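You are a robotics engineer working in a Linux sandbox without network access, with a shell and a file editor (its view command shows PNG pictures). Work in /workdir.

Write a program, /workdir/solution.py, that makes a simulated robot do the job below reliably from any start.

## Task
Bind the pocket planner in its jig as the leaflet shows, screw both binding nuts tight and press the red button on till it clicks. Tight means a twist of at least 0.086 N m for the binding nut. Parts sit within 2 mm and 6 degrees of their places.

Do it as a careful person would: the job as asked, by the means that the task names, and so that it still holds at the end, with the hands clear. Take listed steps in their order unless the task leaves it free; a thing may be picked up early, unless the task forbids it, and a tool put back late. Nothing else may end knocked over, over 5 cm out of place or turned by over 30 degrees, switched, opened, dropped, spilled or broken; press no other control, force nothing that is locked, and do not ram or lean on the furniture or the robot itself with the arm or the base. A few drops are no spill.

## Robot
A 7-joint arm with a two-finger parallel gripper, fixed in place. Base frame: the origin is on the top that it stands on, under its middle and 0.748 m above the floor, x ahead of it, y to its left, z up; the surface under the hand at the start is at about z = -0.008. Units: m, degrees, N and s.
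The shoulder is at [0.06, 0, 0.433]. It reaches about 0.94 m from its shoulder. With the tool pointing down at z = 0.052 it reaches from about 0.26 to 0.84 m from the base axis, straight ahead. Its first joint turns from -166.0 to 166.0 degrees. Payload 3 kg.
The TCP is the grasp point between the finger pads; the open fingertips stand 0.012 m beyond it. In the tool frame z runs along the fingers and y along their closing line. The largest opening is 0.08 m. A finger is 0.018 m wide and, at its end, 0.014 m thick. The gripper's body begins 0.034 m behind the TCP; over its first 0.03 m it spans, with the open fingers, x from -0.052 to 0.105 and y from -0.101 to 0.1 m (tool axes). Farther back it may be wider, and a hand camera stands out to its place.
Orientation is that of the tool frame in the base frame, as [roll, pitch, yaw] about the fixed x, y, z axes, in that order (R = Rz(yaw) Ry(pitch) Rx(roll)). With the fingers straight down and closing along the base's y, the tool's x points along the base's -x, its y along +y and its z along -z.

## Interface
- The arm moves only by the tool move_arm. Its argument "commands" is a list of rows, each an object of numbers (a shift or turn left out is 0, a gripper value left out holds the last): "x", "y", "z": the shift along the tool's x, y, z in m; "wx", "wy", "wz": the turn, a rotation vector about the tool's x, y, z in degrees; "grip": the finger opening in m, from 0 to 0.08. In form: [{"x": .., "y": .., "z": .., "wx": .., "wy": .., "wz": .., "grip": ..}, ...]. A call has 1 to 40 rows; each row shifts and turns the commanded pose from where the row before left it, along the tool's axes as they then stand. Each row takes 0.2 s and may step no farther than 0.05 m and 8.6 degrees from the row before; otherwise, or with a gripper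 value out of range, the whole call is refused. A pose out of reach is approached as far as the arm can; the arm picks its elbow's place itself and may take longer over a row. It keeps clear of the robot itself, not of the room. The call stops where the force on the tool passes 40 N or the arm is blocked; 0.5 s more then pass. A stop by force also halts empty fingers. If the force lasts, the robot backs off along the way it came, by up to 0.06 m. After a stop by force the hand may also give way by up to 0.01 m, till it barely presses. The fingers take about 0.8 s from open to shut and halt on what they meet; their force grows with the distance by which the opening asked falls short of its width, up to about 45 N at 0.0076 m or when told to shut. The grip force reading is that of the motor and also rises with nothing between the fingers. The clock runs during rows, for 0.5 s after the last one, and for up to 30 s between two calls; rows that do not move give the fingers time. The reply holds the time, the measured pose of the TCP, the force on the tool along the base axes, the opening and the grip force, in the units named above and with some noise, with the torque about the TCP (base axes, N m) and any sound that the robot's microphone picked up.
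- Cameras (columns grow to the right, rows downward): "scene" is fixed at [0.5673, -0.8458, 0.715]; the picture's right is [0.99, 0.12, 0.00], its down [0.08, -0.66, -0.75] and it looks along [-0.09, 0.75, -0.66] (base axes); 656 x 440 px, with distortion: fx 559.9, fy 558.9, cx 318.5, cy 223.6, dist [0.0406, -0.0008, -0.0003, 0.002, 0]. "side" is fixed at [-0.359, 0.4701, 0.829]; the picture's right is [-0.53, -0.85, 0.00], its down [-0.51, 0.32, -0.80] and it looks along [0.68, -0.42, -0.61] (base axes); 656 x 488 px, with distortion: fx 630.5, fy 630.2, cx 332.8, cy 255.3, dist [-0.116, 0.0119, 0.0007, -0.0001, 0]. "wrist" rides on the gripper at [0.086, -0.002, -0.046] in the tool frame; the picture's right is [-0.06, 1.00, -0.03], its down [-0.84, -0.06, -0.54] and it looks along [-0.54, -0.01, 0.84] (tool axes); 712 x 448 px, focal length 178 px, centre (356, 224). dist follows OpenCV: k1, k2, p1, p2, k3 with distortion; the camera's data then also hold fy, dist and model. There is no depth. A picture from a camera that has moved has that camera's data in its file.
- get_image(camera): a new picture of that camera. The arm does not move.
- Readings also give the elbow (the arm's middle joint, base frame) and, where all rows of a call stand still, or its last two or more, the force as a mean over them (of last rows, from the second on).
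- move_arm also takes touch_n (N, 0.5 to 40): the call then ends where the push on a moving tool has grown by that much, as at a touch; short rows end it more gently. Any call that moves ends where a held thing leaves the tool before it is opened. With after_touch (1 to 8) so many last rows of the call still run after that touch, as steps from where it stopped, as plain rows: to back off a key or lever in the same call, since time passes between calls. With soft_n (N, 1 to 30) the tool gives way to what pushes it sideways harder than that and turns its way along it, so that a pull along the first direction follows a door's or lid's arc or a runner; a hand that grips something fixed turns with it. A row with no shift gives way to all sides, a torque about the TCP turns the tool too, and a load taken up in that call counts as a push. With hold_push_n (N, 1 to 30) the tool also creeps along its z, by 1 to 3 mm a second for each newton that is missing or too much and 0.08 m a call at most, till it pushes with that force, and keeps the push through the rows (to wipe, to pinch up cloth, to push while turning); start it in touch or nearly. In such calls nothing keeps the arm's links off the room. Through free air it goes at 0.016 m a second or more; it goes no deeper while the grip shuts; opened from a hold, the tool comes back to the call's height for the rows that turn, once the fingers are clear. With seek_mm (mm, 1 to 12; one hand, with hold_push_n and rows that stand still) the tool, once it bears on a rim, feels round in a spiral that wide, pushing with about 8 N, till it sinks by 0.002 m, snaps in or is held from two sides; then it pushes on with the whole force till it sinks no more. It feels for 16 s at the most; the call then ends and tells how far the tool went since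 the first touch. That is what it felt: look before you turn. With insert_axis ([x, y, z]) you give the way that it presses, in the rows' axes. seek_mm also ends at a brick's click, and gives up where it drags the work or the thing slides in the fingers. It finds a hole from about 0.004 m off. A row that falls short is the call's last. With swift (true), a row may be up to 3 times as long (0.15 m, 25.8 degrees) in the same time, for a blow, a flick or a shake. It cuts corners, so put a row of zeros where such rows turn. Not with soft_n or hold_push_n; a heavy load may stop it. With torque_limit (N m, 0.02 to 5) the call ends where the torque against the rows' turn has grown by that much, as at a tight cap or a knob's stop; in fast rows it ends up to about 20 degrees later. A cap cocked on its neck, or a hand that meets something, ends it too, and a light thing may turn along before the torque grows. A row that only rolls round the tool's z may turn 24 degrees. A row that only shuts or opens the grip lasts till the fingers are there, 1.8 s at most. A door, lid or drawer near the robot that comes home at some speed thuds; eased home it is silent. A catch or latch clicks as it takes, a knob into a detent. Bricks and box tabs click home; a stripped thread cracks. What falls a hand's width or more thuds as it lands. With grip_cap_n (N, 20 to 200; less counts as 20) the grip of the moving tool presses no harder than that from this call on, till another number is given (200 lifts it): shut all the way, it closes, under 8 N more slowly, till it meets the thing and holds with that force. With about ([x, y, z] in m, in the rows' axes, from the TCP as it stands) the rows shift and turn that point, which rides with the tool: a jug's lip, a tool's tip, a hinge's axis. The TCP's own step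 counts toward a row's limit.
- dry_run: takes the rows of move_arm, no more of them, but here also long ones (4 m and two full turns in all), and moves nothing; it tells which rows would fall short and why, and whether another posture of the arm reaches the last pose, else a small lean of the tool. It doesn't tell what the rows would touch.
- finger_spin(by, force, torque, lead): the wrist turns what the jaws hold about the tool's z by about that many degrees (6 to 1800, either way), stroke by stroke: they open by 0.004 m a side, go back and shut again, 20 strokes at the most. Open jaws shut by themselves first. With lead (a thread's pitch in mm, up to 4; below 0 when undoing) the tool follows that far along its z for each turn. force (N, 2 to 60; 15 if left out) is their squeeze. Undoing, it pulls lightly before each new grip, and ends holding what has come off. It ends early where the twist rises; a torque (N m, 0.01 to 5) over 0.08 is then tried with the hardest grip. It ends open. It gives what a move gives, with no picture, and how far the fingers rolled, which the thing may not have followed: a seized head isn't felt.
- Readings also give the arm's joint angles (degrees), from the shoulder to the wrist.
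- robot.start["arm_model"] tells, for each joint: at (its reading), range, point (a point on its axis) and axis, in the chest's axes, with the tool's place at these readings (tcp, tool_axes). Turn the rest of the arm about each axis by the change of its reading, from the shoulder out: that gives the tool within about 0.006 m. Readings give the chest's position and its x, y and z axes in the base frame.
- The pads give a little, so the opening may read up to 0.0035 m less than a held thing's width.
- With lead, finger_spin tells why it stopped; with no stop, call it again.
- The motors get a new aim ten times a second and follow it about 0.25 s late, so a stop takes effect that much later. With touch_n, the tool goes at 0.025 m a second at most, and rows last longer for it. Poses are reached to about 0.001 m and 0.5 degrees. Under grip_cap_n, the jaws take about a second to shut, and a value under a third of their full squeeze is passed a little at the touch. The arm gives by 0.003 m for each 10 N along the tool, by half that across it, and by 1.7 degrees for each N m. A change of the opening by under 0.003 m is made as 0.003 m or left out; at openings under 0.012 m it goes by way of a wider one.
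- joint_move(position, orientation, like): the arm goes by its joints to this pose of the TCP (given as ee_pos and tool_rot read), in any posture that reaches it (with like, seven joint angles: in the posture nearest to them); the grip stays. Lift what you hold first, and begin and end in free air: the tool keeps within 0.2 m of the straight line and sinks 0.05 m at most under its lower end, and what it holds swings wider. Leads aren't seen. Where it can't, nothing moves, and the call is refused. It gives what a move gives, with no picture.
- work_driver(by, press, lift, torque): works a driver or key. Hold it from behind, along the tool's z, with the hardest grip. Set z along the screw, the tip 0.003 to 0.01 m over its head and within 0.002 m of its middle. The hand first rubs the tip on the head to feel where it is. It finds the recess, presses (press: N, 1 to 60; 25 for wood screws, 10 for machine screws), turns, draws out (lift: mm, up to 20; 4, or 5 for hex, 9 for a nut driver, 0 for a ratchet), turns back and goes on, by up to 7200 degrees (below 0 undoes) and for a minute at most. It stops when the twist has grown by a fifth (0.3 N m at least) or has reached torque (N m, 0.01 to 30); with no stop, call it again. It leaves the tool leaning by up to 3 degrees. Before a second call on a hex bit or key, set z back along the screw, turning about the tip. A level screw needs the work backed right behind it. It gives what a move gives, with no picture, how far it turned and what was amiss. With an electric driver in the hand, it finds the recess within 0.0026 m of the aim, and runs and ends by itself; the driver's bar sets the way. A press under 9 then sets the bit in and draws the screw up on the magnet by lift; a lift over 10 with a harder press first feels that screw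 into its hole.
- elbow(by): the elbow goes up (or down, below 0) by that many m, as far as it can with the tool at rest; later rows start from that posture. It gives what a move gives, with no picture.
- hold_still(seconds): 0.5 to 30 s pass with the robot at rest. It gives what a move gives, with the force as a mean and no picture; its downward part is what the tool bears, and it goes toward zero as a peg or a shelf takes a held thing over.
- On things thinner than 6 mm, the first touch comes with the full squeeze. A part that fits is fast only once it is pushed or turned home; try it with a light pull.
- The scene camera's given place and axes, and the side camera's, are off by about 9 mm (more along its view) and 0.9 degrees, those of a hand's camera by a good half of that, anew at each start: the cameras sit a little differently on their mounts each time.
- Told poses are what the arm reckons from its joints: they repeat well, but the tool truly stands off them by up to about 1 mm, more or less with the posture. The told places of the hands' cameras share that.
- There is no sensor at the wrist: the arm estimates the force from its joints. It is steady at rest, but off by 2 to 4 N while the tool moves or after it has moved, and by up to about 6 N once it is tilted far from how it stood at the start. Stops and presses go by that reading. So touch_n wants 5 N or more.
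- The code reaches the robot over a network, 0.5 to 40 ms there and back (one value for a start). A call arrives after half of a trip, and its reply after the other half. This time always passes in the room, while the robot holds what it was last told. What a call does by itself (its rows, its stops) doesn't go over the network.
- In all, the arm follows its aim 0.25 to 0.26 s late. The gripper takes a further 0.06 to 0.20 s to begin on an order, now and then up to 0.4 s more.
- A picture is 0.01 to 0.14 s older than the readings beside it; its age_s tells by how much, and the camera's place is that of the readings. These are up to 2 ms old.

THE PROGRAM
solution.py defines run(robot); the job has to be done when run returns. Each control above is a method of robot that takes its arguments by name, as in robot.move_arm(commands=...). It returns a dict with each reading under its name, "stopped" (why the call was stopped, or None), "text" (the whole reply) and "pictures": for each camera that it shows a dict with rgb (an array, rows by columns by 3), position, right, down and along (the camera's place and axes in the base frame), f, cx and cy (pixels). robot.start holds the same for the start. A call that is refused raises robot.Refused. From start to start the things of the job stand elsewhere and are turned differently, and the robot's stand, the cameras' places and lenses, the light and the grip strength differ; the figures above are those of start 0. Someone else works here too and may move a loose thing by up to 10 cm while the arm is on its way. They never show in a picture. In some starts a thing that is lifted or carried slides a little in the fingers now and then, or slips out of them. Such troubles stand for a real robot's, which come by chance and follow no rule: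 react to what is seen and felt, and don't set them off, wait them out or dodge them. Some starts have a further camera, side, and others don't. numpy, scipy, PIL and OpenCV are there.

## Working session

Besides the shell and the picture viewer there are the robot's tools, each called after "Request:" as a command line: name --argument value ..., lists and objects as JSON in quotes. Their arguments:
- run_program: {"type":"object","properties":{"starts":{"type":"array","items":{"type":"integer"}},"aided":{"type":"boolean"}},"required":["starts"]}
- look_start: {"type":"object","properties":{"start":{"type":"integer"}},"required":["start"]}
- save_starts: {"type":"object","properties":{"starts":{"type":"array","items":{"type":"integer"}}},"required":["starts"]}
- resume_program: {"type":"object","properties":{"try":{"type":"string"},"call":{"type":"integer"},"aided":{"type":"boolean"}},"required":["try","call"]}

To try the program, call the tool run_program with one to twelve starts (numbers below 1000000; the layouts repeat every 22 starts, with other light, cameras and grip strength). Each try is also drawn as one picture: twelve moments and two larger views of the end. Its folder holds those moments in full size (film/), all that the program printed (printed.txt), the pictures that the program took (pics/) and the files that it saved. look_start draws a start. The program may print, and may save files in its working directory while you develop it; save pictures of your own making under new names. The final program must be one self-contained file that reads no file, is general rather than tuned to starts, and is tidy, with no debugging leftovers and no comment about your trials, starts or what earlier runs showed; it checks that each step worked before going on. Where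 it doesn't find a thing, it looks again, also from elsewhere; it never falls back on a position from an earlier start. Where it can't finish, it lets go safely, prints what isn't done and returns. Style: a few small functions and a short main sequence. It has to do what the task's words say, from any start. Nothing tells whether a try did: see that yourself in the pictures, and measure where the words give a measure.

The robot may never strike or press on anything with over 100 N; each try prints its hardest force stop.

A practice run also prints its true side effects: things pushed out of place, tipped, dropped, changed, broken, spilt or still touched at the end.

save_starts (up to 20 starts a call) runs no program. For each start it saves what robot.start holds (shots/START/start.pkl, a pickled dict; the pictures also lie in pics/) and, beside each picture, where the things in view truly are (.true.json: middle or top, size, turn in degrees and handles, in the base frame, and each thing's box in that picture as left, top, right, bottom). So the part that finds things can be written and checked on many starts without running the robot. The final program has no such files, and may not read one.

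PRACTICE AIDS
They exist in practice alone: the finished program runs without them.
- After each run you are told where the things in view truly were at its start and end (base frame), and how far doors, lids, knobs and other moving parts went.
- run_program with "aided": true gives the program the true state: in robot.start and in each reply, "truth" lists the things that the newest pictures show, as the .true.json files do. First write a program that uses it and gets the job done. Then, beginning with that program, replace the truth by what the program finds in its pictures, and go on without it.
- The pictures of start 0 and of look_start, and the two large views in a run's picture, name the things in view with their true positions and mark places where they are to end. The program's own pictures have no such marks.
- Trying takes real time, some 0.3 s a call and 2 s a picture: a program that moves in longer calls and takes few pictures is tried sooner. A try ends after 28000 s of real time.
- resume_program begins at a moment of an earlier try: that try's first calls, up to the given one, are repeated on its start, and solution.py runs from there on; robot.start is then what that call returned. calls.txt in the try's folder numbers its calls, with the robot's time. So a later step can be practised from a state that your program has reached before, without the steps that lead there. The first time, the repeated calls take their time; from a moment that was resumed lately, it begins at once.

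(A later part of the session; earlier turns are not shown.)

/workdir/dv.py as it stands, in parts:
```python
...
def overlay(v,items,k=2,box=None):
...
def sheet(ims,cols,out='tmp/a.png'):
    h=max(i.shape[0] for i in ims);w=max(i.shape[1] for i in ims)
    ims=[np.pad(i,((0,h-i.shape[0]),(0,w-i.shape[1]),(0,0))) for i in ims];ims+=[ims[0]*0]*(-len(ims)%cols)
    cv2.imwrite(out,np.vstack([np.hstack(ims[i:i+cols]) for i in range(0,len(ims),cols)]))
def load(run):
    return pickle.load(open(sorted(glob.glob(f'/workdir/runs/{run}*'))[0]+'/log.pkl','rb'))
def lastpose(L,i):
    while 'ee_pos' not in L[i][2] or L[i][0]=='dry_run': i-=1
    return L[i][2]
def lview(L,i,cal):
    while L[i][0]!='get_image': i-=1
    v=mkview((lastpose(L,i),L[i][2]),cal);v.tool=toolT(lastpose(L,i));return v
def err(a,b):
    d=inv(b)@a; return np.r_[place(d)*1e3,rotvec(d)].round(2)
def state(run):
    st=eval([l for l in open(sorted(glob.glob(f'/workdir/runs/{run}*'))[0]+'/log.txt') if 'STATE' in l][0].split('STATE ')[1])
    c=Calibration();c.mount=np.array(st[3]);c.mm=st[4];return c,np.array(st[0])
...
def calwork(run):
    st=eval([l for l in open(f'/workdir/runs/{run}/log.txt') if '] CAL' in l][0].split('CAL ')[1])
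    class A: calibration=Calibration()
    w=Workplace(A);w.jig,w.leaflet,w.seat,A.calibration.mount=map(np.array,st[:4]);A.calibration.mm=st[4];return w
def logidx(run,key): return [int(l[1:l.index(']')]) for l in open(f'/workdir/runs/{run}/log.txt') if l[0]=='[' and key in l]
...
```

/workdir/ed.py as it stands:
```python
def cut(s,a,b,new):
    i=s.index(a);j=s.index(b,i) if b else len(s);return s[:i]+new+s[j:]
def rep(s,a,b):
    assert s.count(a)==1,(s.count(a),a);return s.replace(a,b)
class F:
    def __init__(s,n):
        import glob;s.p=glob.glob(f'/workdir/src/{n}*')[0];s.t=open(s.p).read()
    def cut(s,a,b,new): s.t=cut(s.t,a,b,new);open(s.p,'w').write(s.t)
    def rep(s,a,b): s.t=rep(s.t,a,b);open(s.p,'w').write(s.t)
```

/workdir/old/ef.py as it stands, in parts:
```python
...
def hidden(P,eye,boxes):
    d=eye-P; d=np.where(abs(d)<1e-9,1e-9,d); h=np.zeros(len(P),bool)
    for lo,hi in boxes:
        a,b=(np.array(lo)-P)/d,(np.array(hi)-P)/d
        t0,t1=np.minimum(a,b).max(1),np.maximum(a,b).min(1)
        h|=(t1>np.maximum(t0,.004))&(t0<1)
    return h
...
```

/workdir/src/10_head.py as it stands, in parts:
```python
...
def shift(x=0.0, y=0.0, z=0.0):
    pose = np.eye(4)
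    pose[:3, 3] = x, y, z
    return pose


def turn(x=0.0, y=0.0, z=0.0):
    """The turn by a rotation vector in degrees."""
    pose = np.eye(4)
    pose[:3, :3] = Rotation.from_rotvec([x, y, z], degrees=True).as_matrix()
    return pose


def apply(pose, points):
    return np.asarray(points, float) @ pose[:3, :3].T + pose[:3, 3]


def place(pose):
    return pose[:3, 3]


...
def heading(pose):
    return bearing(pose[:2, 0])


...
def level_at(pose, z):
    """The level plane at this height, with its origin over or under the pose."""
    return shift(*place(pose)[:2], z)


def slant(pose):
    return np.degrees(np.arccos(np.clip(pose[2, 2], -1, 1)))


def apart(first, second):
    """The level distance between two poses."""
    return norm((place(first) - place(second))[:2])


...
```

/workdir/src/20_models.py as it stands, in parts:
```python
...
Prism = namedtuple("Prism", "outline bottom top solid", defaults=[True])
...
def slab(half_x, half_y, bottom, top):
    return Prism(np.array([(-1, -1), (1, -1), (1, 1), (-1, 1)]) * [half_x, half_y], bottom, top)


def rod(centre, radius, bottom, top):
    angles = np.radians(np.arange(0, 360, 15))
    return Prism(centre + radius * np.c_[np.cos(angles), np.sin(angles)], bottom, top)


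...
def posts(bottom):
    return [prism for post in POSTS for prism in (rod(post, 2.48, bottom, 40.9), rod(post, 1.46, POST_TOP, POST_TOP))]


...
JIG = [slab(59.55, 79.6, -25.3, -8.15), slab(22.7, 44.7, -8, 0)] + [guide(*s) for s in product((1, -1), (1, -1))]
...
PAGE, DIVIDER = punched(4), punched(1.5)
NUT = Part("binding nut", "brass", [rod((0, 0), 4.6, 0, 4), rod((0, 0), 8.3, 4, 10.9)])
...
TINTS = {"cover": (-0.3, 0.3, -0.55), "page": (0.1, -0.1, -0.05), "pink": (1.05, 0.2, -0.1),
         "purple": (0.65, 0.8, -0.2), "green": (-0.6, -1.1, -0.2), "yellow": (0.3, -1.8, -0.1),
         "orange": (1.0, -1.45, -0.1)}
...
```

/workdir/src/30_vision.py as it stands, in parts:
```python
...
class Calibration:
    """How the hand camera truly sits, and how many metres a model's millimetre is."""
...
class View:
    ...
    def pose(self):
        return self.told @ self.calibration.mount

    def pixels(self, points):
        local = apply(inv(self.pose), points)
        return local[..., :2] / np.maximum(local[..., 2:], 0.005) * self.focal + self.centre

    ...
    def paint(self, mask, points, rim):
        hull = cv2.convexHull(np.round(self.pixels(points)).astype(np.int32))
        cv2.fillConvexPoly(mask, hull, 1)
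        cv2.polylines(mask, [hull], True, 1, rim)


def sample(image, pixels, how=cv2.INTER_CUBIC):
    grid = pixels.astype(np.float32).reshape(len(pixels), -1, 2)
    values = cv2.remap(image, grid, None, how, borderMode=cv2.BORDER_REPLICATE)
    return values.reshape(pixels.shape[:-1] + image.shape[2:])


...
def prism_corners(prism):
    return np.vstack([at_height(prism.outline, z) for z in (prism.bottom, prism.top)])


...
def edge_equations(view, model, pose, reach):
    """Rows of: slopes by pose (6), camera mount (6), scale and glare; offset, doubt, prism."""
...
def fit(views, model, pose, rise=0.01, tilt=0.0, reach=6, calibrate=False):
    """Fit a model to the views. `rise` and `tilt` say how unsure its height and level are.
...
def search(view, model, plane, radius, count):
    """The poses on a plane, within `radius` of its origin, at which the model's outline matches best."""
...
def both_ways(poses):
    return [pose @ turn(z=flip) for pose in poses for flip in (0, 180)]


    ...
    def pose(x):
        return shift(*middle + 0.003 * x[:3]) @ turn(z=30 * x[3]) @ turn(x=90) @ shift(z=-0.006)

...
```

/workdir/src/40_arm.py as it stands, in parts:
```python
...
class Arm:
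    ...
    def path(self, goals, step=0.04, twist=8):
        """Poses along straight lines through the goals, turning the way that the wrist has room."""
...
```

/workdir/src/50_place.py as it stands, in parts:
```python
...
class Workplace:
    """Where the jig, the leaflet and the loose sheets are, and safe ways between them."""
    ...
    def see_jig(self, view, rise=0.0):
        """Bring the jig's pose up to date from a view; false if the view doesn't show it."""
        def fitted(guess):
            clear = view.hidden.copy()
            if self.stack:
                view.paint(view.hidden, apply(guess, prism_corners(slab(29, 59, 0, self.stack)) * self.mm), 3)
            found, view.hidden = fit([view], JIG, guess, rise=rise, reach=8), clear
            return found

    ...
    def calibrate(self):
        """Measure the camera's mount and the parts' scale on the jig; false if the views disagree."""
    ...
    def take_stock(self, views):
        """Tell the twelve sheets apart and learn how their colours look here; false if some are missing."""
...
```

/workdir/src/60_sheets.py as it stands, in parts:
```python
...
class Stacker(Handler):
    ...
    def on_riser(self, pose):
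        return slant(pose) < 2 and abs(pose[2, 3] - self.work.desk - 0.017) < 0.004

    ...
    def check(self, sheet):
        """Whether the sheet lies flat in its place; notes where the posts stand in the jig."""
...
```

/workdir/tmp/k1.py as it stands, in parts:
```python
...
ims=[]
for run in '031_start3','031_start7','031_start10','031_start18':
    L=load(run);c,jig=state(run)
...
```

View /workdir/tmp/a.png

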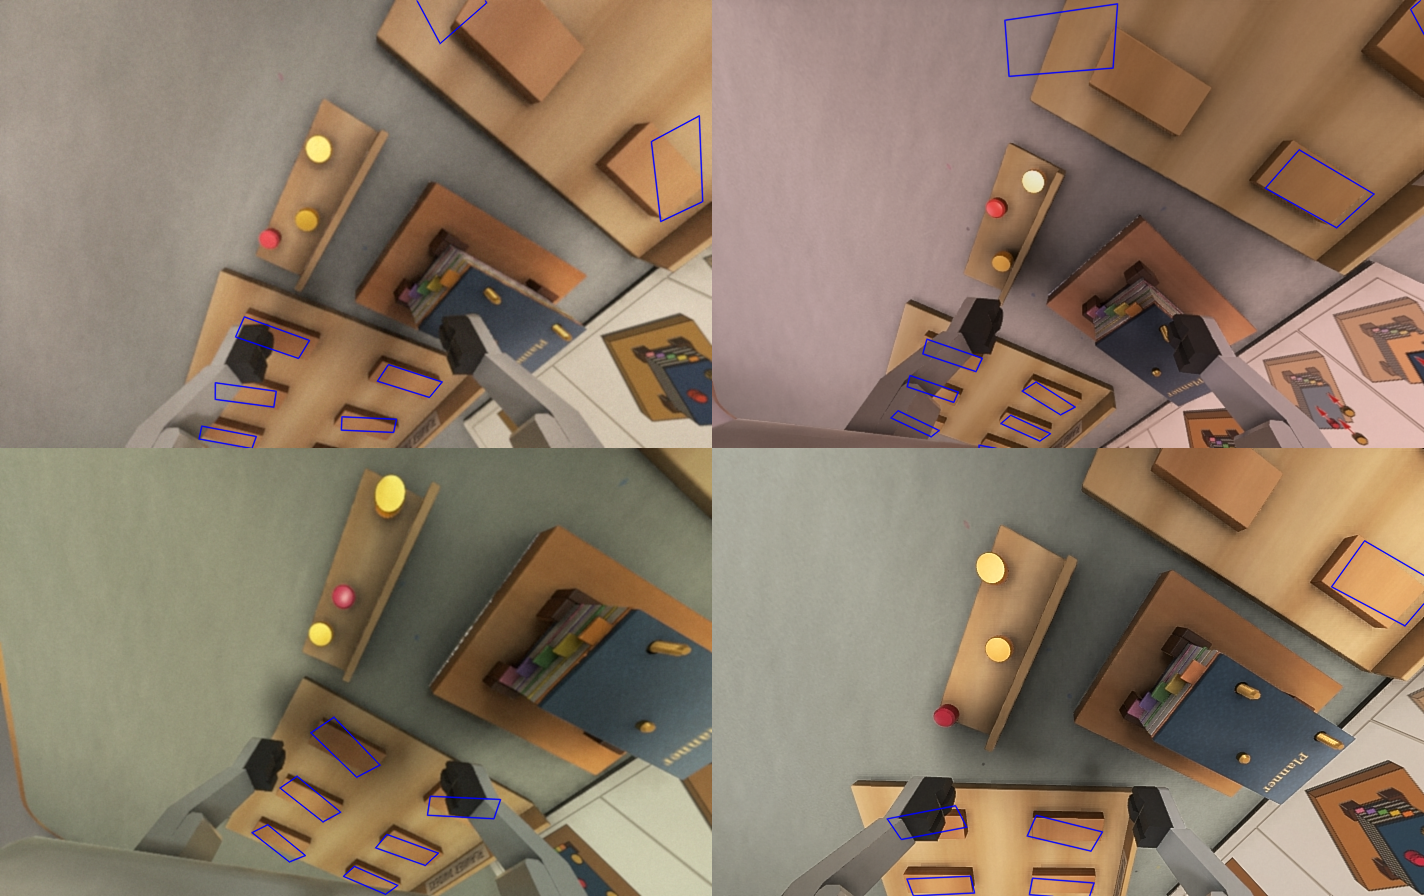

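```bash
cd /workdir && cat > tmp/k2.py <<'E'
from dv import *
def tray(hx,hy):
    w=slab(hx,2.5,8,33);return [slab(hx,hy,0,8),w._replace(outline=w.outline+[0,hy-2.5])]
ims=[];E={}
for run in '031_start3','031_start7','031_start10','031_start18','031_start13','031_start19':
    L=load(run);c,jig=state(run)
    st=eval([l for l in open(f'runs/{run}/log.txt') if '] st ' in l][0].split('] st ')[1])
    class A: calibration=c
    w=Workplace(A);w.jig,w.leaflet=np.array(st[0]),np.array(st[1])
    i=logidx(run,'stock')[0];I=[k for k in range(i) if L[k][0]=='get_image'][-3:]
    V=[lview(L,k,c) for k in I];say=lambda *a:0;import dv;dv.say=say;w.take_stock(V)
    plane=level_at(w.jig,w.desk)@turn(z=heading(w.leaflet))
    j=logidx(run,'== front')[0]
    W=[lview(L,k,c) for k in range(j-40,len(L)) if L[k][0]=='get_image']
    for side in -1,1:
        G=[place(p) for _,p in w.loose if (inv(plane)@p)[0,3]*side>0];mid=level_at(shift(*np.mean(G,0)),w.desk)@turn(z=heading(plane))
        Fs=[]
        for size in np.arange(.92,1.07,.02):
            M=tray(*np.array((131,139))*size/c.mm/1e3)
            Fs+=[(fit(V,M,g,rise=0,reach=4),M,size) for g in both_ways(search(V[1],M,mid,.04,3)) if g[:3,0]@plane[:3,0]>.75]
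        f,M,size=max(Fs,key=lambda f:f[0].whole+f[0].body)
        print(run,len(G),'mm %.3f'%(c.mm*1e3),'size %.2f'%size,round(f.body,2),round(f.detail,2),apply(inv(f.pose),np.mean(G,0))*1e3)
        g=apply(f.pose@shift(z=.016),np.stack([*np.meshgrid(np.arange(-.16,.16,.001),np.arange(.16,-.16,-.001))]+[np.zeros((320,320))],-1))
        def vis(v):
            q=g[::20,::20];return ((sample(v.hidden,v.pixels(q),cv2.INTER_NEAREST)==0).mean()**3)/norm(place(v.pose)-place(f.pose))
        v=max(W,key=vis);im=sample(v.rgb,v.pixels(g))[...,::-1].copy()
        for t in range(-150,151,50):
            for u in range(-150,151,50): cv2.circle(im,(160+t,160+u),1,(255,0,0),-1)
        cv2.putText(im,'%s %.2f mm %.2f'%(run[9:],size,c.mm*1e3),(2,12),0,.45,(0,0,255));ims.append(im)
    del L,W
sheet(ims,4)
E
python3 tmp/k2.py | cut -c1-100
```

```text
031_start3 6 mm 0.985 size 1.02 0.55 0.7 [  3.549 -10.367  22.29 ]
031_start3 6 mm 0.985 size 1.00 0.85 0.48 [ 0.079  0.86  17.349]
031_start7 6 mm 0.965 size 0.92 0.79 0.45 [ 1.857 -8.29  20.658]
031_start7 6 mm 0.965 size 0.94 0.9 0.9 [-0.139  0.09  17.086]
031_start10 6 mm 1.038 size 0.98 0.67 0.58 [ 10.254 -12.993  18.419]
031_start10 6 mm 1.038 size 0.96 0.83 0.51 [-1.414  3.233 17.989]
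031_start18 6 mm 1.034 size 0.94 0.68 0.48 [ -2.151 -11.431  18.426]
031_start18 6 mm 1.034 size 0.94 0.76 0.91 [ 0.476 -4.917 16.273]
031_start13 6 mm 0.951 size 0.96 0.8 0.59 [-0.549 -3.825 19.264]
031_start13 6 mm 0.951 size 0.98 0.89 0.94 [-3.768 -1.225 19.559]
031_start19 6 mm 0.984 size 1.02 0.58 0.29 [-7.313 -0.192 19.989]
031_start19 6 mm 0.984 size 0.98 0.73 0.81 [-5.392 -0.998 17.427]
```

View /workdir/tmp/a.png

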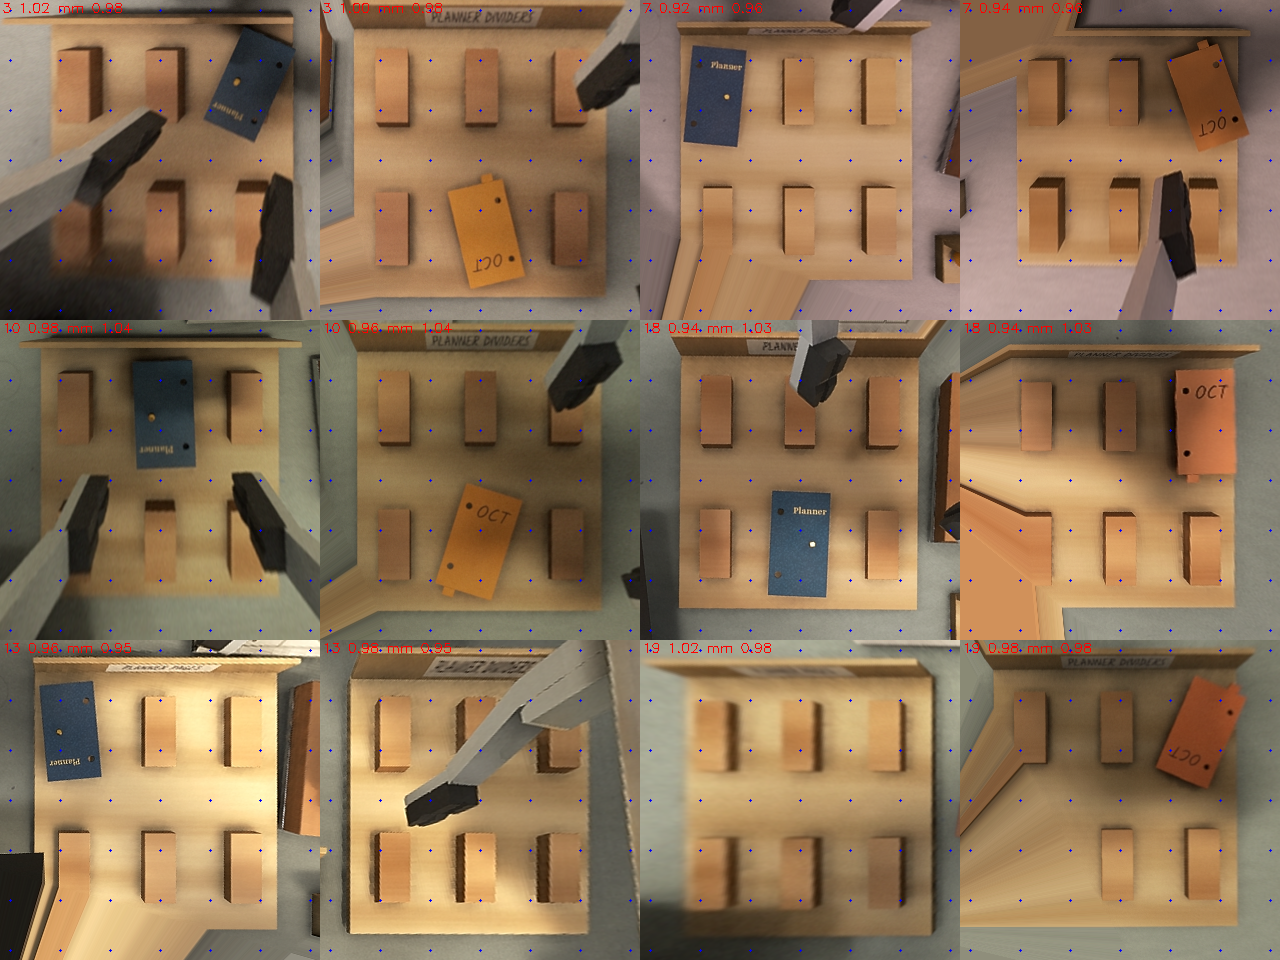

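```bash
cd /workdir && cp -r src old/src_031 && python3 - <<'E'
from ed import F
h=F('10')
h.rep('''def apply(pose, points):''','''def scaled(size):
    return np.diag([size, size, size, 1])


def apply(pose, points):''')
m=F('20')
m.rep('''def slab(half_x, half_y, bottom, top):
    return Prism(np.array([(-1, -1), (1, -1), (1, 1), (-1, 1)]) * [half_x, half_y], bottom, top)''','''def slab(half_x, half_y, bottom, top, centre=(0, 0)):
    return Prism(centre + np.array([(-1, -1), (1, -1), (1, 1), (-1, 1)]) * [half_x, half_y], bottom, top)''')
m.rep('''POSTS, STUD =''','''def tray(half_x, half_y):
    return [slab(half_x, half_y, 0, 8), slab(half_x, 2.5, 8, 33, (0, half_y - 2.5))]


RISERS = list(product((-89.5, 0, 89.5), (-71.5, 71.5)))
TRAY, SMALL_TRAY = tray(134, 143) + [slab(16, 36, 8, 16, riser) for riser in RISERS], tray(72, 24)
POSTS, STUD =''')
v=F('30')
v.rep("frame = pose @ np.diag([view.calibration.mm] * 3 + [1])","frame = pose @ scaled(view.calibration.mm)")
v.rep('''def fit(views, model, pose, rise=0.01, tilt=0.0, reach=6, calibrate=False):
    """Fit a model to the views. `rise` and `tilt` say how unsure its height and level are.
''','''def fit(views, model, pose, rise=0.01, tilt=0.0, grow=0.0, reach=6, calibrate=False):
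    """Fit a model to the views. `rise`, `tilt` and `grow` say how unsure its height, level and size are.
''')
v.rep("np.repeat([0.005, 1, 0.05], [3, 3, 1]) * calibrate, 0.1]","np.repeat([0.005, 1], 3) * calibrate, grow, 0.1]")
v.rep('''        calibration.mount = calibration.mount @ shift(*step[6:9]) @ turn(*step[9:12])
        calibration.mm *= 1 + step[12]
''','''        if calibrate:
            calibration.mount = calibration.mount @ shift(*step[6:9]) @ turn(*step[9:12])
            calibration.mm *= 1 + step[12]
        else:
            pose = pose @ scaled(1 + step[12])
''')
F('50').rep("rise=0, tilt=0.1, reach=reach, calibrate=True","rise=0, tilt=0.1, grow=0.05, reach=reach, calibrate=True")
E
cat > tmp/k3.py <<'E'
from dv import *
import dv;dv.say=lambda *a:0
def M(p):
    hx,hy,t,wy,wt,wh,px,py,rx,ry,rt,oy=p
    return [slab(hx,hy,0,t),slab(hx,wt,t,wh,(0,wy))]+[slab(rx,ry,t,rt,(x,y+oy)) for x,y in product((-px,0,px),(-py,py))]
for run in '031_start3','031_start10','031_start18':
    L=load(run);c,jig=state(run)
    st=eval([l for l in open(f'runs/{run}/log.txt') if '] st ' in l][0].split('] st ')[1])
    class A: calibration=c
    w=Workplace(A);w.jig,w.leaflet=np.array(st[0]),np.array(st[1])
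    i=logidx(run,'stock')[0];I=[k for k in range(i) if L[k][0]=='get_image'][-3:]
    V=[lview(L,k,c) for k in I];w.take_stock(V)
    plane=level_at(w.jig,w.desk)@turn(z=heading(w.leaflet))
    j=logidx(run,'== yellow')[0]
    W=[lview(L,k,c) for k in range(j,len(L)) if L[k][0]=='get_image' and lastpose(L,k)['opening']>.07];del L
    for side in -1,1:
        G=[place(p) for _,p in w.loose if (inv(plane)@p)[0,3]*side>0];mid=level_at(shift(*np.mean(G,0)),w.desk)@turn(z=heading(plane))
        Ws=sorted(W,key=lambda v:apart(v.pose@shift(z=.1),mid))[:8]
        f=max((fit(Ws,TRAY,fit(V,TRAY,g,rise=0,grow=.05,reach=5).pose,rise=0,grow=.05,reach=8) for s in(.92,1,1.08) for g in both_ways(search(V[1],TRAY,mid@scaled(s),.04,2)) if g[:3,0]@plane[:3,0]>.7),key=quality)
        def cost(p):
            o=np.concatenate([edge_equations(v,M(p),f.pose,3)[:,14] for v in Ws]);return -np.nansum(np.exp(-o**2))/len(o)
        p=np.array([134,143,8,140.5,2.5,33,89.5,71.5,16,36,16,0.])
        for d in 2,1,.5:
            for k in range(12):
                p=min((p+np.eye(12)[k]*d*t for t in(0,-1,1,-2,2) if k!=4 or p[4]+d*t>.5),key=cost)
        s=norm(f.pose[:3,0])*c.mm*1e3*p[6]/90
        print(run[9:],'abs %.3f'%s,round(f.body,2),round(f.detail,2),(p*90/p[6]).round(1),round(cost(p),2))
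        print('     ',(apply(inv(f.pose),G)[:,:2]/c.mm*90/p[6]).round().astype(int).tolist())
E
time python3 tmp/k3.py
```

```text
3 abs 1.006 0.8 0.55 [132.5 141.9   7.9 139.    2.5  32.1  90.   71.7  15.8  36.1  15.8   0. ] -0.65
      [[88, 72], [2, 66], [-84, 69], [100, -134], [6, -75], [-91, -69]]
3 abs 0.999 0.75 0.59 [132.8 142.7   8.  140.2   3.   32.8  90.   72.1  15.9  36.3  15.4   0. ] -0.61
      [[-91, 77], [-89, -76], [-6, 71], [4, -76], [94, 64], [88, -74]]
10 abs 0.972 0.87 0.53 [132.  141.9   7.9 139.    2.5  32.6  90.   71.7  15.8  36.1  15.8  -0.5] -0.68
      [[94, 69], [138, -157], [4, 64], [-82, 70], [4, -73], [-90, -70]]
10 abs 0.970 0.75 0.65 [132.3 142.2   8.  139.7   2.5  32.8  90.   71.6  15.9  36.3  15.9   0. ] -0.69
      [[-95, 69], [-93, -73], [1, 65], [-2, -70], [88, 67], [90, -70]]
18 abs 0.941 0.64 0.65 [132.3 142.2   8.  139.7   2.5  31.8  90.   71.6  15.9  35.8  15.9   0.5] -0.67
      [[89, 76], [-3, 68], [-93, 66], [87, -161], [1, -72], [-93, -71]]
18 abs 0.946 0.76 0.56 [132.3 142.2   7.5 139.2   2.5  25.9  90.   71.6  15.9  36.3  15.9  -0.5] -0.71
      [[-88, 69], [2, 69], [-93, -71], [85, 66], [6, -69], [85, -72]]
real	1m24.581s
user	1m21.370s
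sys	0m1.936s
```

```bash
cd /workdir && python3 - <<'E'
from ed import F
m=F('20')
m.rep("(-89.5, 0, 89.5), (-71.5, 71.5)","(-90, 0, 90), (-72, 72)")
m.rep("tray(134, 143)","tray(132.5, 142.5)")
h=F('10')
h.rep('''def raised(pose, height):''','''def both_ways(poses):
    return [pose @ turn(z=flip) for pose in poses for flip in (0, 180)]


def facing(pose, other):
    """The pose turned round if that makes it head more like the other."""
    return max(both_ways([pose]), key=lambda way: way[:3, 0] @ other[:3, 0])


def match(pattern, spots):
    """The level pose, with scale, that lays most points of a pattern on the spots."""
    pattern, spots = pattern[:, :2] @ [1, 1j], spots[:, :2] @ [1, 1j]
    spin, middle = 1, spots.mean()
    for _ in range(8):
        gaps = abs(spin * pattern[:, None] + middle - spots)
        rows, columns = linear_sum_assignment(gaps ** 2)
        spin, middle = np.polyfit(pattern[rows], spots[columns], 1, w=1 / np.hypot(gaps[rows, columns], 0.008))
    return shift(middle.real, middle.imag) @ turn(z=np.angle(spin, True)) @ scaled(abs(spin))


def raised(pose, height):''')
F('30').cut("def both_ways","def tints_at","")
p=F('50')
p.rep("self.tints, self.loose = dict(TINTS), []","self.tints, self.loose, self.trays = dict(TINTS), [], []")
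p.rep("max(both_ways([found.pose]), key=lambda pose: pose[:3, 0] @ self.jig[:3, 0])","facing(found.pose, self.jig)")
p.rep("max(both_ways([self.jig]), key=lambda pose: pose[:3, 0] @ self.leaflet[:3, 0])","facing(self.jig, self.leaflet)\n                self.find_trays(views[-3:])")
p.rep('''    def colours_of(self''','''    def find_trays(self, views):
        """Lay a tray under the sheets on either side of the jig, and seek the small tray."""
        plane = level_at(self.jig, self.desk) @ turn(z=heading(self.leaflet))
        spots = apply(inv(plane), [place(pose) for _, pose in self.loose])
        self.trays = [(TRAY, plane @ match(np.array(RISERS) * self.mm, half))
                      for half in np.split(spots[spots[:, 0].argsort()], 2)]
        fits = [fit(views, SMALL_TRAY, facing(guess, plane), rise=0, grow=0.04, reach=4)
                for size in np.arange(0.85, 1.2, 0.05) for guess in search(views[1], SMALL_TRAY, plane @ scaled(size), 0.3, 5)]
        self.trays.append((SMALL_TRAY, max(fits, key=quality).pose))

    def see_trays(self, views):
        """Bring the poses of the trays near the hand up to date."""
        for index, (model, pose) in enumerate(self.trays):
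            if apart(pose, self.arm.pose) < 0.25:
                guesses = [pose] + [facing(guess, pose) for guess in search(views[0], model, pose, 0.11, 3)]
                fits = [fit(views, model, guess, rise=0, grow=0.02, reach=10) for guess in guesses]
                found = max(fits, key=lambda found: found.whole - 2 * apart(found.pose, pose))
                say('    tray', index, err(found.pose, pose)[[0, 1, 5]], found.pose[2, 2], found.whole)
                if found.whole > 0.4:
                    self.trays[index] = model, found.pose

    def colours_of(self''')
E
cat > tmp/k4.py <<'E'
from dv import *
import dv
from multiprocessing import Pool
cv2.setNumThreads(0)
def one(run):
    dv.say=lambda *a:0
    L=load(run)
    st=eval([l for l in open(f'runs/{run}/log.txt') if '] st ' in l][0].split('] st ')[1])
    c=Calibration();c.mount=np.array(st[3]);c.mm=st[4]
    class A: calibration=c
    w=Workplace(A);w.jig,w.leaflet=np.array(st[0]),np.array(st[1])
    i=logidx(run,'stock')[0];I=[k for k in range(i) if L[k][0]=='get_image'][-3:]
    V=[lview(L,k,c) for k in I];w.take_stock(V);t0=time.time();w.find_trays(V);t1=time.time()
    W=[lview(L,k-1,c) for k in logidx(run,'recognise')[:16]];del L
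    out={0:'',1:'',2:''};first=list(w.trays)
    def say(_,i,e,s,q): out[i]+=' %d:%d'%(round(norm(e[:2])+abs(e[2])*2+abs(s-w.trays[i][1][2,2])*100),q*100)
    dv.say=say
    for v in W: A.pose=v.tool;w.see_trays([v])
    return '%s %.0fs %.1fs\n'%(run,t1-t0,(time.time()-t1)/len(W))+'\n'.join('  '+out[i] for i in range(3))
for r in Pool(2).imap(one,sys.argv[1:]): print(r)
E
python3 tmp/k4.py 031_start3 031_start7 031_start10 031_start13 031_start18 031_start19 031_start15
```

```text
031_start3 6s 0.4s
   4:51 3:41 50:33 5:49 5:54 1:55 8:57 4:67
   3:38 4:40 8:47 7:53 4:58 6:71
   14:50 19:81 7:79 10:65
031_start7 6s 0.4s
   7:27 4:62 1:57 3:57 3:63 4:75
   5:42 5:43 8:42 8:39 8:62 3:73
   3:78 9:58 5:69 11:75
031_start10 5s 0.4s
   7:43 5:48 1:62 4:62 0:60 1:61 1:69
   9:36 4:44 1:41 1:60 1:71 0:75
   6:78 10:75
031_start13 6s 0.5s
   7:42 6:44 2:47 5:60 4:63 2:63 4:76 1:71
   4:47 5:46 7:45 7:65 3:65 1:60 1:66
   6:84 2:93 1:85 7:97 2:79 13:69 11:95
031_start18 5s 0.4s
   4:37 9:53 5:63 1:70 5:74 1:79
   3:40 6:45 1:46 4:43 6:62 1:64
   13:69 8:52 3:69 7:69
031_start19 5s 0.4s
   11:28 8:49 1:57 4:52 1:62 3:67
   2:37 9:39 9:40 4:54 3:68 1:61
   8:85 5:88 11:35 7:85
031_start15 5s 0.4s
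   6:33 6:47 5:51 3:59 5:65 4:72 1:78
   5:34 5:41 2:48 5:47 4:44 6:63 3:56
   9:61 5:30 15:62
```

```bash
cd /workdir && python3 - <<'E'
from ed import F
F('10').rep("from functools import partial","from copy import copy\nfrom functools import cache, partial\nfrom heapq import heappop, heappush")
v=F('30')
v.rep('''        cv2.polylines(mask, [hull], True, 1, rim)
''','''        cv2.polylines(mask, [hull], True, 1, rim)

    def silhouette(self, things, rim):
        """A mask of some things, each a model and its pose."""
        mask = np.zeros_like(self.hidden)
        for model, pose in things:
            for prism in model:
                self.paint(mask, apply(pose, prism_corners(prism) * self.calibration.mm), rim)
        return mask

    def without(self, things, rim=3):
        view = copy(self)
        view.hidden = self.hidden | self.silhouette(things, rim)
        return view
''')
v.rep('''        mask = np.zeros_like(view.hidden)
        for prism in model:
            view.paint(mask, apply(pose, prism_corners(prism) * view.calibration.mm), 1)
''','''        mask = view.silhouette([(model, pose)], 1)
''')
p=F('50')
p.cut('''            clear = view.hidden.copy()''','''        found = fitted(self.jig)''','''            stack = [slab(29, 59, 0, self.stack)] if self.stack else []
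            return fit([view.without([(stack, guess)])], JIG, guess, rise=rise, reach=8)

''')
p.rep('''on the jig; false if the views disagree."""''','''on the jig; gives the views if they agree."""''')
p.rep('''rise=0.03):
            return False
        eye''','''rise=0.03):
            return None
        eye''')
p.rep("return all(check.body > 0.65 and apart(check.pose, self.jig) < 0.0015 for check in checks)","return views if all(check.body > 0.65 and apart(check.pose, self.jig) < 0.0015 for check in checks) else None")
p.rep("if self.calibrate():","if close_views := self.calibrate():")
p.rep("self.find_trays(views[-3:])","self.find_trays(close_views + views)")
p.rep("self.seat, self.stack = np.eye(4), 0","self.seat, self.stack, self.fitted = np.eye(4), 0, []")
p.cut("    def find_trays","    def colours_of",'''    def on_riser(self, pose):
        return slant(pose) < 2 and abs(pose[2, 3] - self.desk - 0.017) < 0.004

    def things(self):
        """Models and poses of the jig, the planner and the loose parts."""
        planner = [slab(27.75, 53.7, 0, self.stack, (0, -4)), *posts(0)] if self.stack else []
        planner += [rod(spot, 8.3, self.stack, self.stack + 11) for spot in self.fitted]
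        return [(JIG + planner, self.jig)] + [(PAGE[:1] if colour in TINTS else NUT.model, pose)
                                              for colour, pose in self.loose if colour not in TINTS or self.on_riser(pose)]

    def find_trays(self, views):
        """Lay a tray under the sheets on either side of the jig, and seek the small tray."""
        views = [view.without(self.things()) for view in views]
        plane = level_at(self.jig, self.desk) @ turn(z=heading(self.leaflet))
        spots = apply(inv(plane), [place(pose) for _, pose in self.loose])
        big = [[plane @ match(np.array(RISERS) * self.mm, half)] for half in np.split(spots[spots[:, 0].argsort()], 2)]
        small = [facing(guess, plane) for size in np.arange(0.85, 1.2, 0.06)
                 for guess in search(views[-2], SMALL_TRAY, plane @ scaled(size), 0.3, 3)]
        for model, guesses in zip((TRAY, TRAY, SMALL_TRAY), (*big, small)):
            found = max((fit(views, model, guess, rise=0, grow=0.04) for guess in guesses), key=quality)
            say('    tray', err(found.pose, guesses[0])[[0, 1, 5]], found.pose[2, 2], found.body, found.detail)
            self.trays.append((model, found.pose))

    def see_trays(self, views):
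        """Bring the poses of the trays near the hand up to date."""
        views = [view.without(self.things()) for view in views]
        for index, (model, pose) in enumerate(self.trays):
            if apart(pose, self.arm.pose) < 0.25:
                guesses = [pose] + [facing(guess, pose) for guess in search(views[0], model, pose, 0.11, 3)]
                found = max((fit(views, model, guess, rise=0, reach=10) for guess in guesses), key=quality)
                say('    tray', index, err(found.pose, pose)[[0, 1, 5]], found.whole, fit(views, model, pose, rise=0, reach=1.5).whole)
                if found.whole > max(fit(views, model, pose, rise=0, reach=1.5).whole + 0.1, 0.5):
                    self.trays[index] = model, found.pose

''')
E
cat > tmp/k4.py <<'E'
from dv import *
import dv
from multiprocessing import Pool
cv2.setNumThreads(0)
def one(run):
    dv.say=lambda *a:0
    L=load(run)
    st=eval([l for l in open(f'runs/{run}/log.txt') if '] st ' in l][0].split('] st ')[1])
    c=Calibration();c.mount=np.array(st[3]);c.mm=st[4]
    class A: calibration=c
    w=Workplace(A);w.jig,w.leaflet=np.array(st[0]),np.array(st[1])
    i=logidx(run,'stock')[0];I=[k for k in range(i) if L[k][0]=='get_image'][-9:];T=[]
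    V=[lview(L,k,c) for k in I];w.take_stock(V[-3:]);t0=time.time()
    dv.say=lambda _,e,s,b,d:T.append('%s %.3f %d/%d'%(e.round(1) if len(T)<2 else '',s*c.mm*1e3,b*100,d*100));w.find_trays(V);t1=time.time()
    W=[lview(L,k-1,c) for k in logidx(run,'recognise')[:16]];del L
    out={0:'',1:'',2:''};first=list(w.trays)
    def say(_,i,e,q,q0): out[i]+=' %d:%d/%d'%(round(norm(e[:2])+abs(e[2])*2),q*100,q0*100)
    dv.say=say
    for v in W:
        A.pose=v.tool;t=v.tool@shift(.03,0,.1);w.loose=[e for e in w.loose if apart(e[1],t)>.05];w.see_trays([v])
    return '%s %.0fs %.1fs %s\n'%(run,t1-t0,(time.time()-t1)/len(W),' '.join(T))+'\n'.join('  '+out[i] for i in range(3))
for r in Pool(2).imap(one,sys.argv[1:]): print(r)
E
python3 tmp/k4.py 031_start3 031_start7 031_start10 031_start13 031_start18 031_start19 031_start15
```

```text
031_start3 7s 0.5s [0.1 0.7 0.1] 0.990 59/35 [-3.8 -0.8  0.2] 0.971 91/49  1.053 62/33
   1:48/49 1:41/40 281:26/24 2:45/46 4:45/49 13:39/42 7:59/51 3:44/53
   1:68/68 8:47/45 8:62/53 2:38/37 9:59/33 8:57/42
   8:51/32 8:69/25 42:60/33 3:39/39 47:43/37 322:43/13
031_start7 6s 0.5s [ 3.4 -1.9 -1.2] 0.892 61/43 [-0.7 -2.   1.6] 0.899 96/65  0.953 77/55
   3:48/45 5:67/49 1:56/54 3:62/63 2:50/54 2:53/54
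   2:64/63 4:45/41 3:46/39 4:48/40 2:58/40 3:63/55
   4:59/60 5:59/63 1:86/86 6:57/45
031_start10 6s 0.4s [-1.2 -0.4  1.1] 0.951 66/37 [-1.5 -2.  -0.1] 0.942 90/51  0.937 68/48
   1:52/50 2:53/53 2:60/59 2:45/43 4:39/51 5:42/43 2:57/56
   0:58/58 0:62/62 1:27/26 0:41/41 3:52/29 4:63/49
   6:75/72 4:75/81
031_start13 7s 0.5s [ 4.6 -2.3 -0.3] 0.950 80/52 [ 1.1 -0.3 -0.8] 0.949 95/52  0.751 46/88
   1:61/58 5:63/59 5:62/44 1:65/66 3:60/66 1:68/67 5:66/47 2:65/64
   1:54/55 1:49/53 2:46/46 1:53/54 2:61/61 1:51/58 1:66/65
   3:70/68 2:70/69 11:53/42 283:40/33 233:46/42 11:66/61 234:48/49
031_start18 6s 0.5s [ 2.9 -1.2 -1.2] 0.930 84/55 [1.2 1.6 0.7] 0.943 93/54  1.068 70/48
   1:56/56 1:67/66 2:69/69 2:62/61 4:47/54 3:55/55
   3:47/43 1:55/55 1:57/57 1:71/71 0:61/65 1:68/63
   3:51/54 4:56/68 6:78/70 4:60/43
031_start19 6s 0.5s [ 3.3 -5.2 -0.3] 0.954 75/40 [ 0.1  0.  -0.1] 0.943 88/47  0.977 70/41
   1:47/47 1:53/53 1:55/56 1:42/43 1:43/45 2:51/52
   1:59/58 8:37/35 7:39/37 54:30/39 2:55/55 7:54/39
   11:86/70 7:86/81 304:49/5
031_start15 6s 0.4s [0.2 0.5 0.4] 1.030 77/32 [-0.2  1.  -1.6] 1.029 93/54  0.936 64/46
   4:36/35 2:57/32 0:58/59 0:61/61 1:65/65 4:72/52 1:70/71
   2:39/39 1:58/58 1:53/52 2:52/52 2:42/42 2:53/56 1:61/60
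   4:61/61 11:72/77 5:53/41
```

```bash
cd /workdir && cat >> dv.py <<'E'
def surveyed(run,L=None):
    """Workplace as after take_stock (jig pose re-fitted from the calibration views), and the 9 views"""
    L=L or load(run);run=os.path.basename(sorted(glob.glob(f'/workdir/runs/{run}*'))[0])
    st=eval([l for l in open(f'runs/{run}/log.txt') if '] st ' in l][0].split('] st ')[1])
    c=Calibration();c.mount=np.array(st[3]);c.mm=st[4]
    class A: calibration=c
    w=Workplace(A);w.jig,w.leaflet=np.array(st[0]),np.array(st[1])
    i=logidx(run,'stock')[0];V=[lview(L,k,c) for k in [k for k in range(i) if L[k][0]=='get_image'][-9:]]
    w.see_jig(V[1]);w.take_stock(V[-3:]);return w,V
def quiet(): globals()['say']=lambda *a:0
E
cat > tmp/k5.py <<'E'
from dv import *
quiet();w,V=surveyed('031_start3');w.find_trays(V)
sheet([overlay(V[i].without(w.things()),w.trays,1) for i in (0,3,4,7)],2)
E
python3 tmp/k5.py
```

```text
(no output)
```

View /workdir/tmp/a.png

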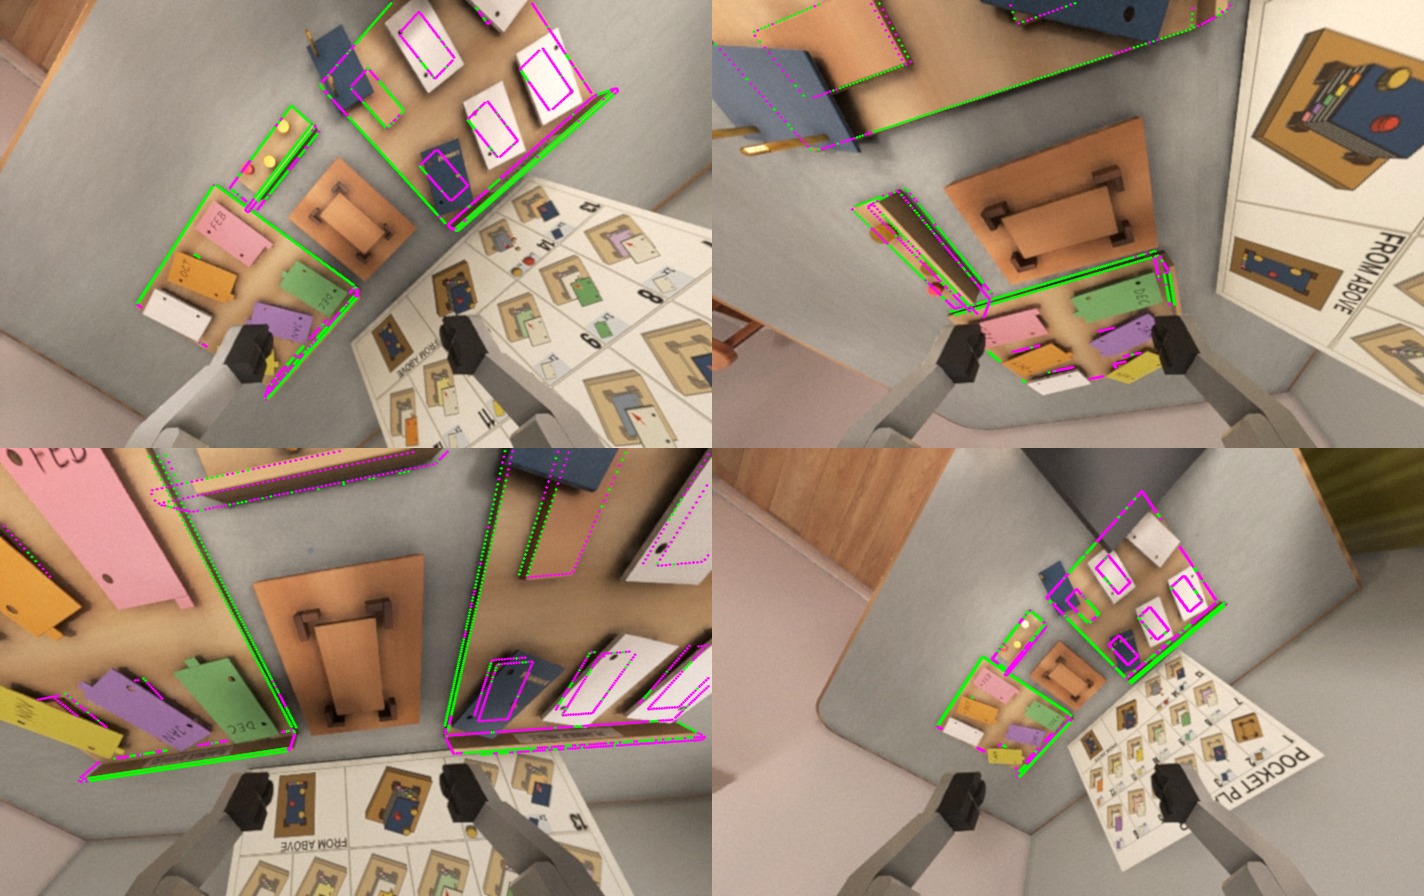

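```bash
cd /workdir && python3 - <<'E'
from ed import F
F('50').rep("return slant(pose) < 2 and abs(pose[2, 3] - self.desk - 0.017) < 0.004","return slant(pose) < 6 and abs(pose[2, 3] - self.desk - 0.019) < 0.008")
E
cat > tmp/k3.py <<'E'
from dv import *
quiet()
def M(p):
    hx,hy,t,wy,wt,wh=p
    return [slab(hx,hy,0,t),slab(hx,wt,t,wh,(0,wy))]
for run in '031_start3','031_start10','031_start18','031_start13','031_start7':
    L=load(run);w,V=surveyed(run,L);c=w.arm.calibration
    print(np.array([((p[2,3]-w.desk)*1e3,slant(p)) for _,p in w.loose]).T.round().astype(int).tolist())
    I=[k for j in logidx(run,'found')[:3] for k in [k for k in range(j) if L[k][0]=='get_image'][-2:]]
    Ws=[lview(L,k,c) for k in I];del L
    plane=level_at(w.jig,w.desk)@turn(z=heading(w.leaflet))
    f=max((fit(Ws,SMALL_TRAY,facing(g,plane),rise=0,grow=.05,reach=8) for s in np.arange(.85,1.2,.05) for g in search(Ws[0],SMALL_TRAY,plane@shift(y=-.16)@scaled(s),.1,2)),key=quality)
    def cost(p):
        o=np.concatenate([edge_equations(v,M(p),f.pose,3)[:,14] for v in Ws]);return -np.nansum(np.exp(-o**2))/len(o)
    p=np.array([72,24,8,21.5,2.5,33.])
    for d in 2,1,.5,.5:
        for k in range(6):
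            p=min((p+np.eye(6)[k]*d*t for t in(0,-1,1,-2,2) if k!=4 or p[4]+d*t>.5),key=cost)
        f=fit(Ws,M(p),f.pose,rise=0,reach=3)
    print(run[9:],'abs %.3f'%(f.pose[2,2]*c.mm*1e3*p[0]/72),round(f.body,2),round(f.detail,2),(p*72/p[0]).round(1),round(cost(p),2))
E
time python3 tmp/k3.py
```

```text
[[15, 24, 17, 17, 22, 17, 19, 21, 18, 21, 21, 21], [2, 1, 1, 2, 1, 0, 1, 0, 0, 3, 1, 0]]
3 abs 0.927 0.91 0.57 [72.  23.5  8.5 21.5  3.  33. ] -0.56
[[19, 18, 19, 12, 22, 18, 15, 20, 18, 20, 19, 19], [0, 1, 1, 5, 1, 1, 0, 0, 1, 0, 1, 0]]
10 abs 0.937 0.81 0.83 [72.  24.   8.5 21.5  2.5 29. ] -0.73
[[17, 17, 17, 17, 13, 19, 18, 14, 20, 15, 22, 20], [1, 1, 0, 0, 1, 0, 1, 0, 0, 7, 2, 0]]
18 abs 0.987 0.75 0.57 [72.  24.   8.5 21.5  2.5 33. ] -0.5
[[19, 19, 18, 21, 16, 20, 20, 29, 18, 16, 18, 19], [1, 2, 1, 1, 1, 2, 1, 3, 1, 1, 0, 1]]
13 abs 1.024 1.0 0.56 [72.  23.8  7.9 24.3  2.  34.8] -0.61
[[18, 17, 17, 20, 18, 13, 18, 20, 19, 20, 25, 20], [1, 1, 1, 0, 0, 1, 1, 1, 10, 1, 2, 1]]
7 abs 0.904 0.95 0.5 [72.  24.   8.  21.5  3.  33. ] -0.55
real	0m55.055s
user	0m52.818s
sys	0m1.830s
```

```bash
cd /workdir && python3 - <<'E'
from ed import F
m=F('20')
m.rep("def tray(half_x, half_y):","def tray(half_x, half_y, wall):");m.rep("2.5, 8, 33,","2.5, 8, wall,")
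m.rep("tray(132.5, 142.5)","tray(132.5, 142.5, 33)");m.rep("tray(72, 24)","tray(70, 23.5, 28)")
E
sed -i 's/72,24,8,21.5,2.5,33\./70,23.5,8,21,2.5,28./; s#p\[0\]/72#p[0]/70#; s#p\*72/#p*70/#; /slant(p)/d' tmp/k3.py; python3 tmp/k3.py
```

```text
3 abs 0.985 0.78 0.83 [70.  23.5  8.5 21.   2.5 28. ] -0.65
10 abs 0.963 0.81 0.84 [70.  23.5  9.  21.   2.5 28. ] -0.74
18 abs 0.965 0.81 0.55 [70.  23.5  7.5 21.   2.5 28. ] -0.5
13 abs 1.071 0.85 0.88 [70.  23.5  9.  22.   2.5 25.5] -0.73
7 abs 0.960 0.82 0.75 [70.  23.5  8.5 21.   2.5 27.5] -0.64
```

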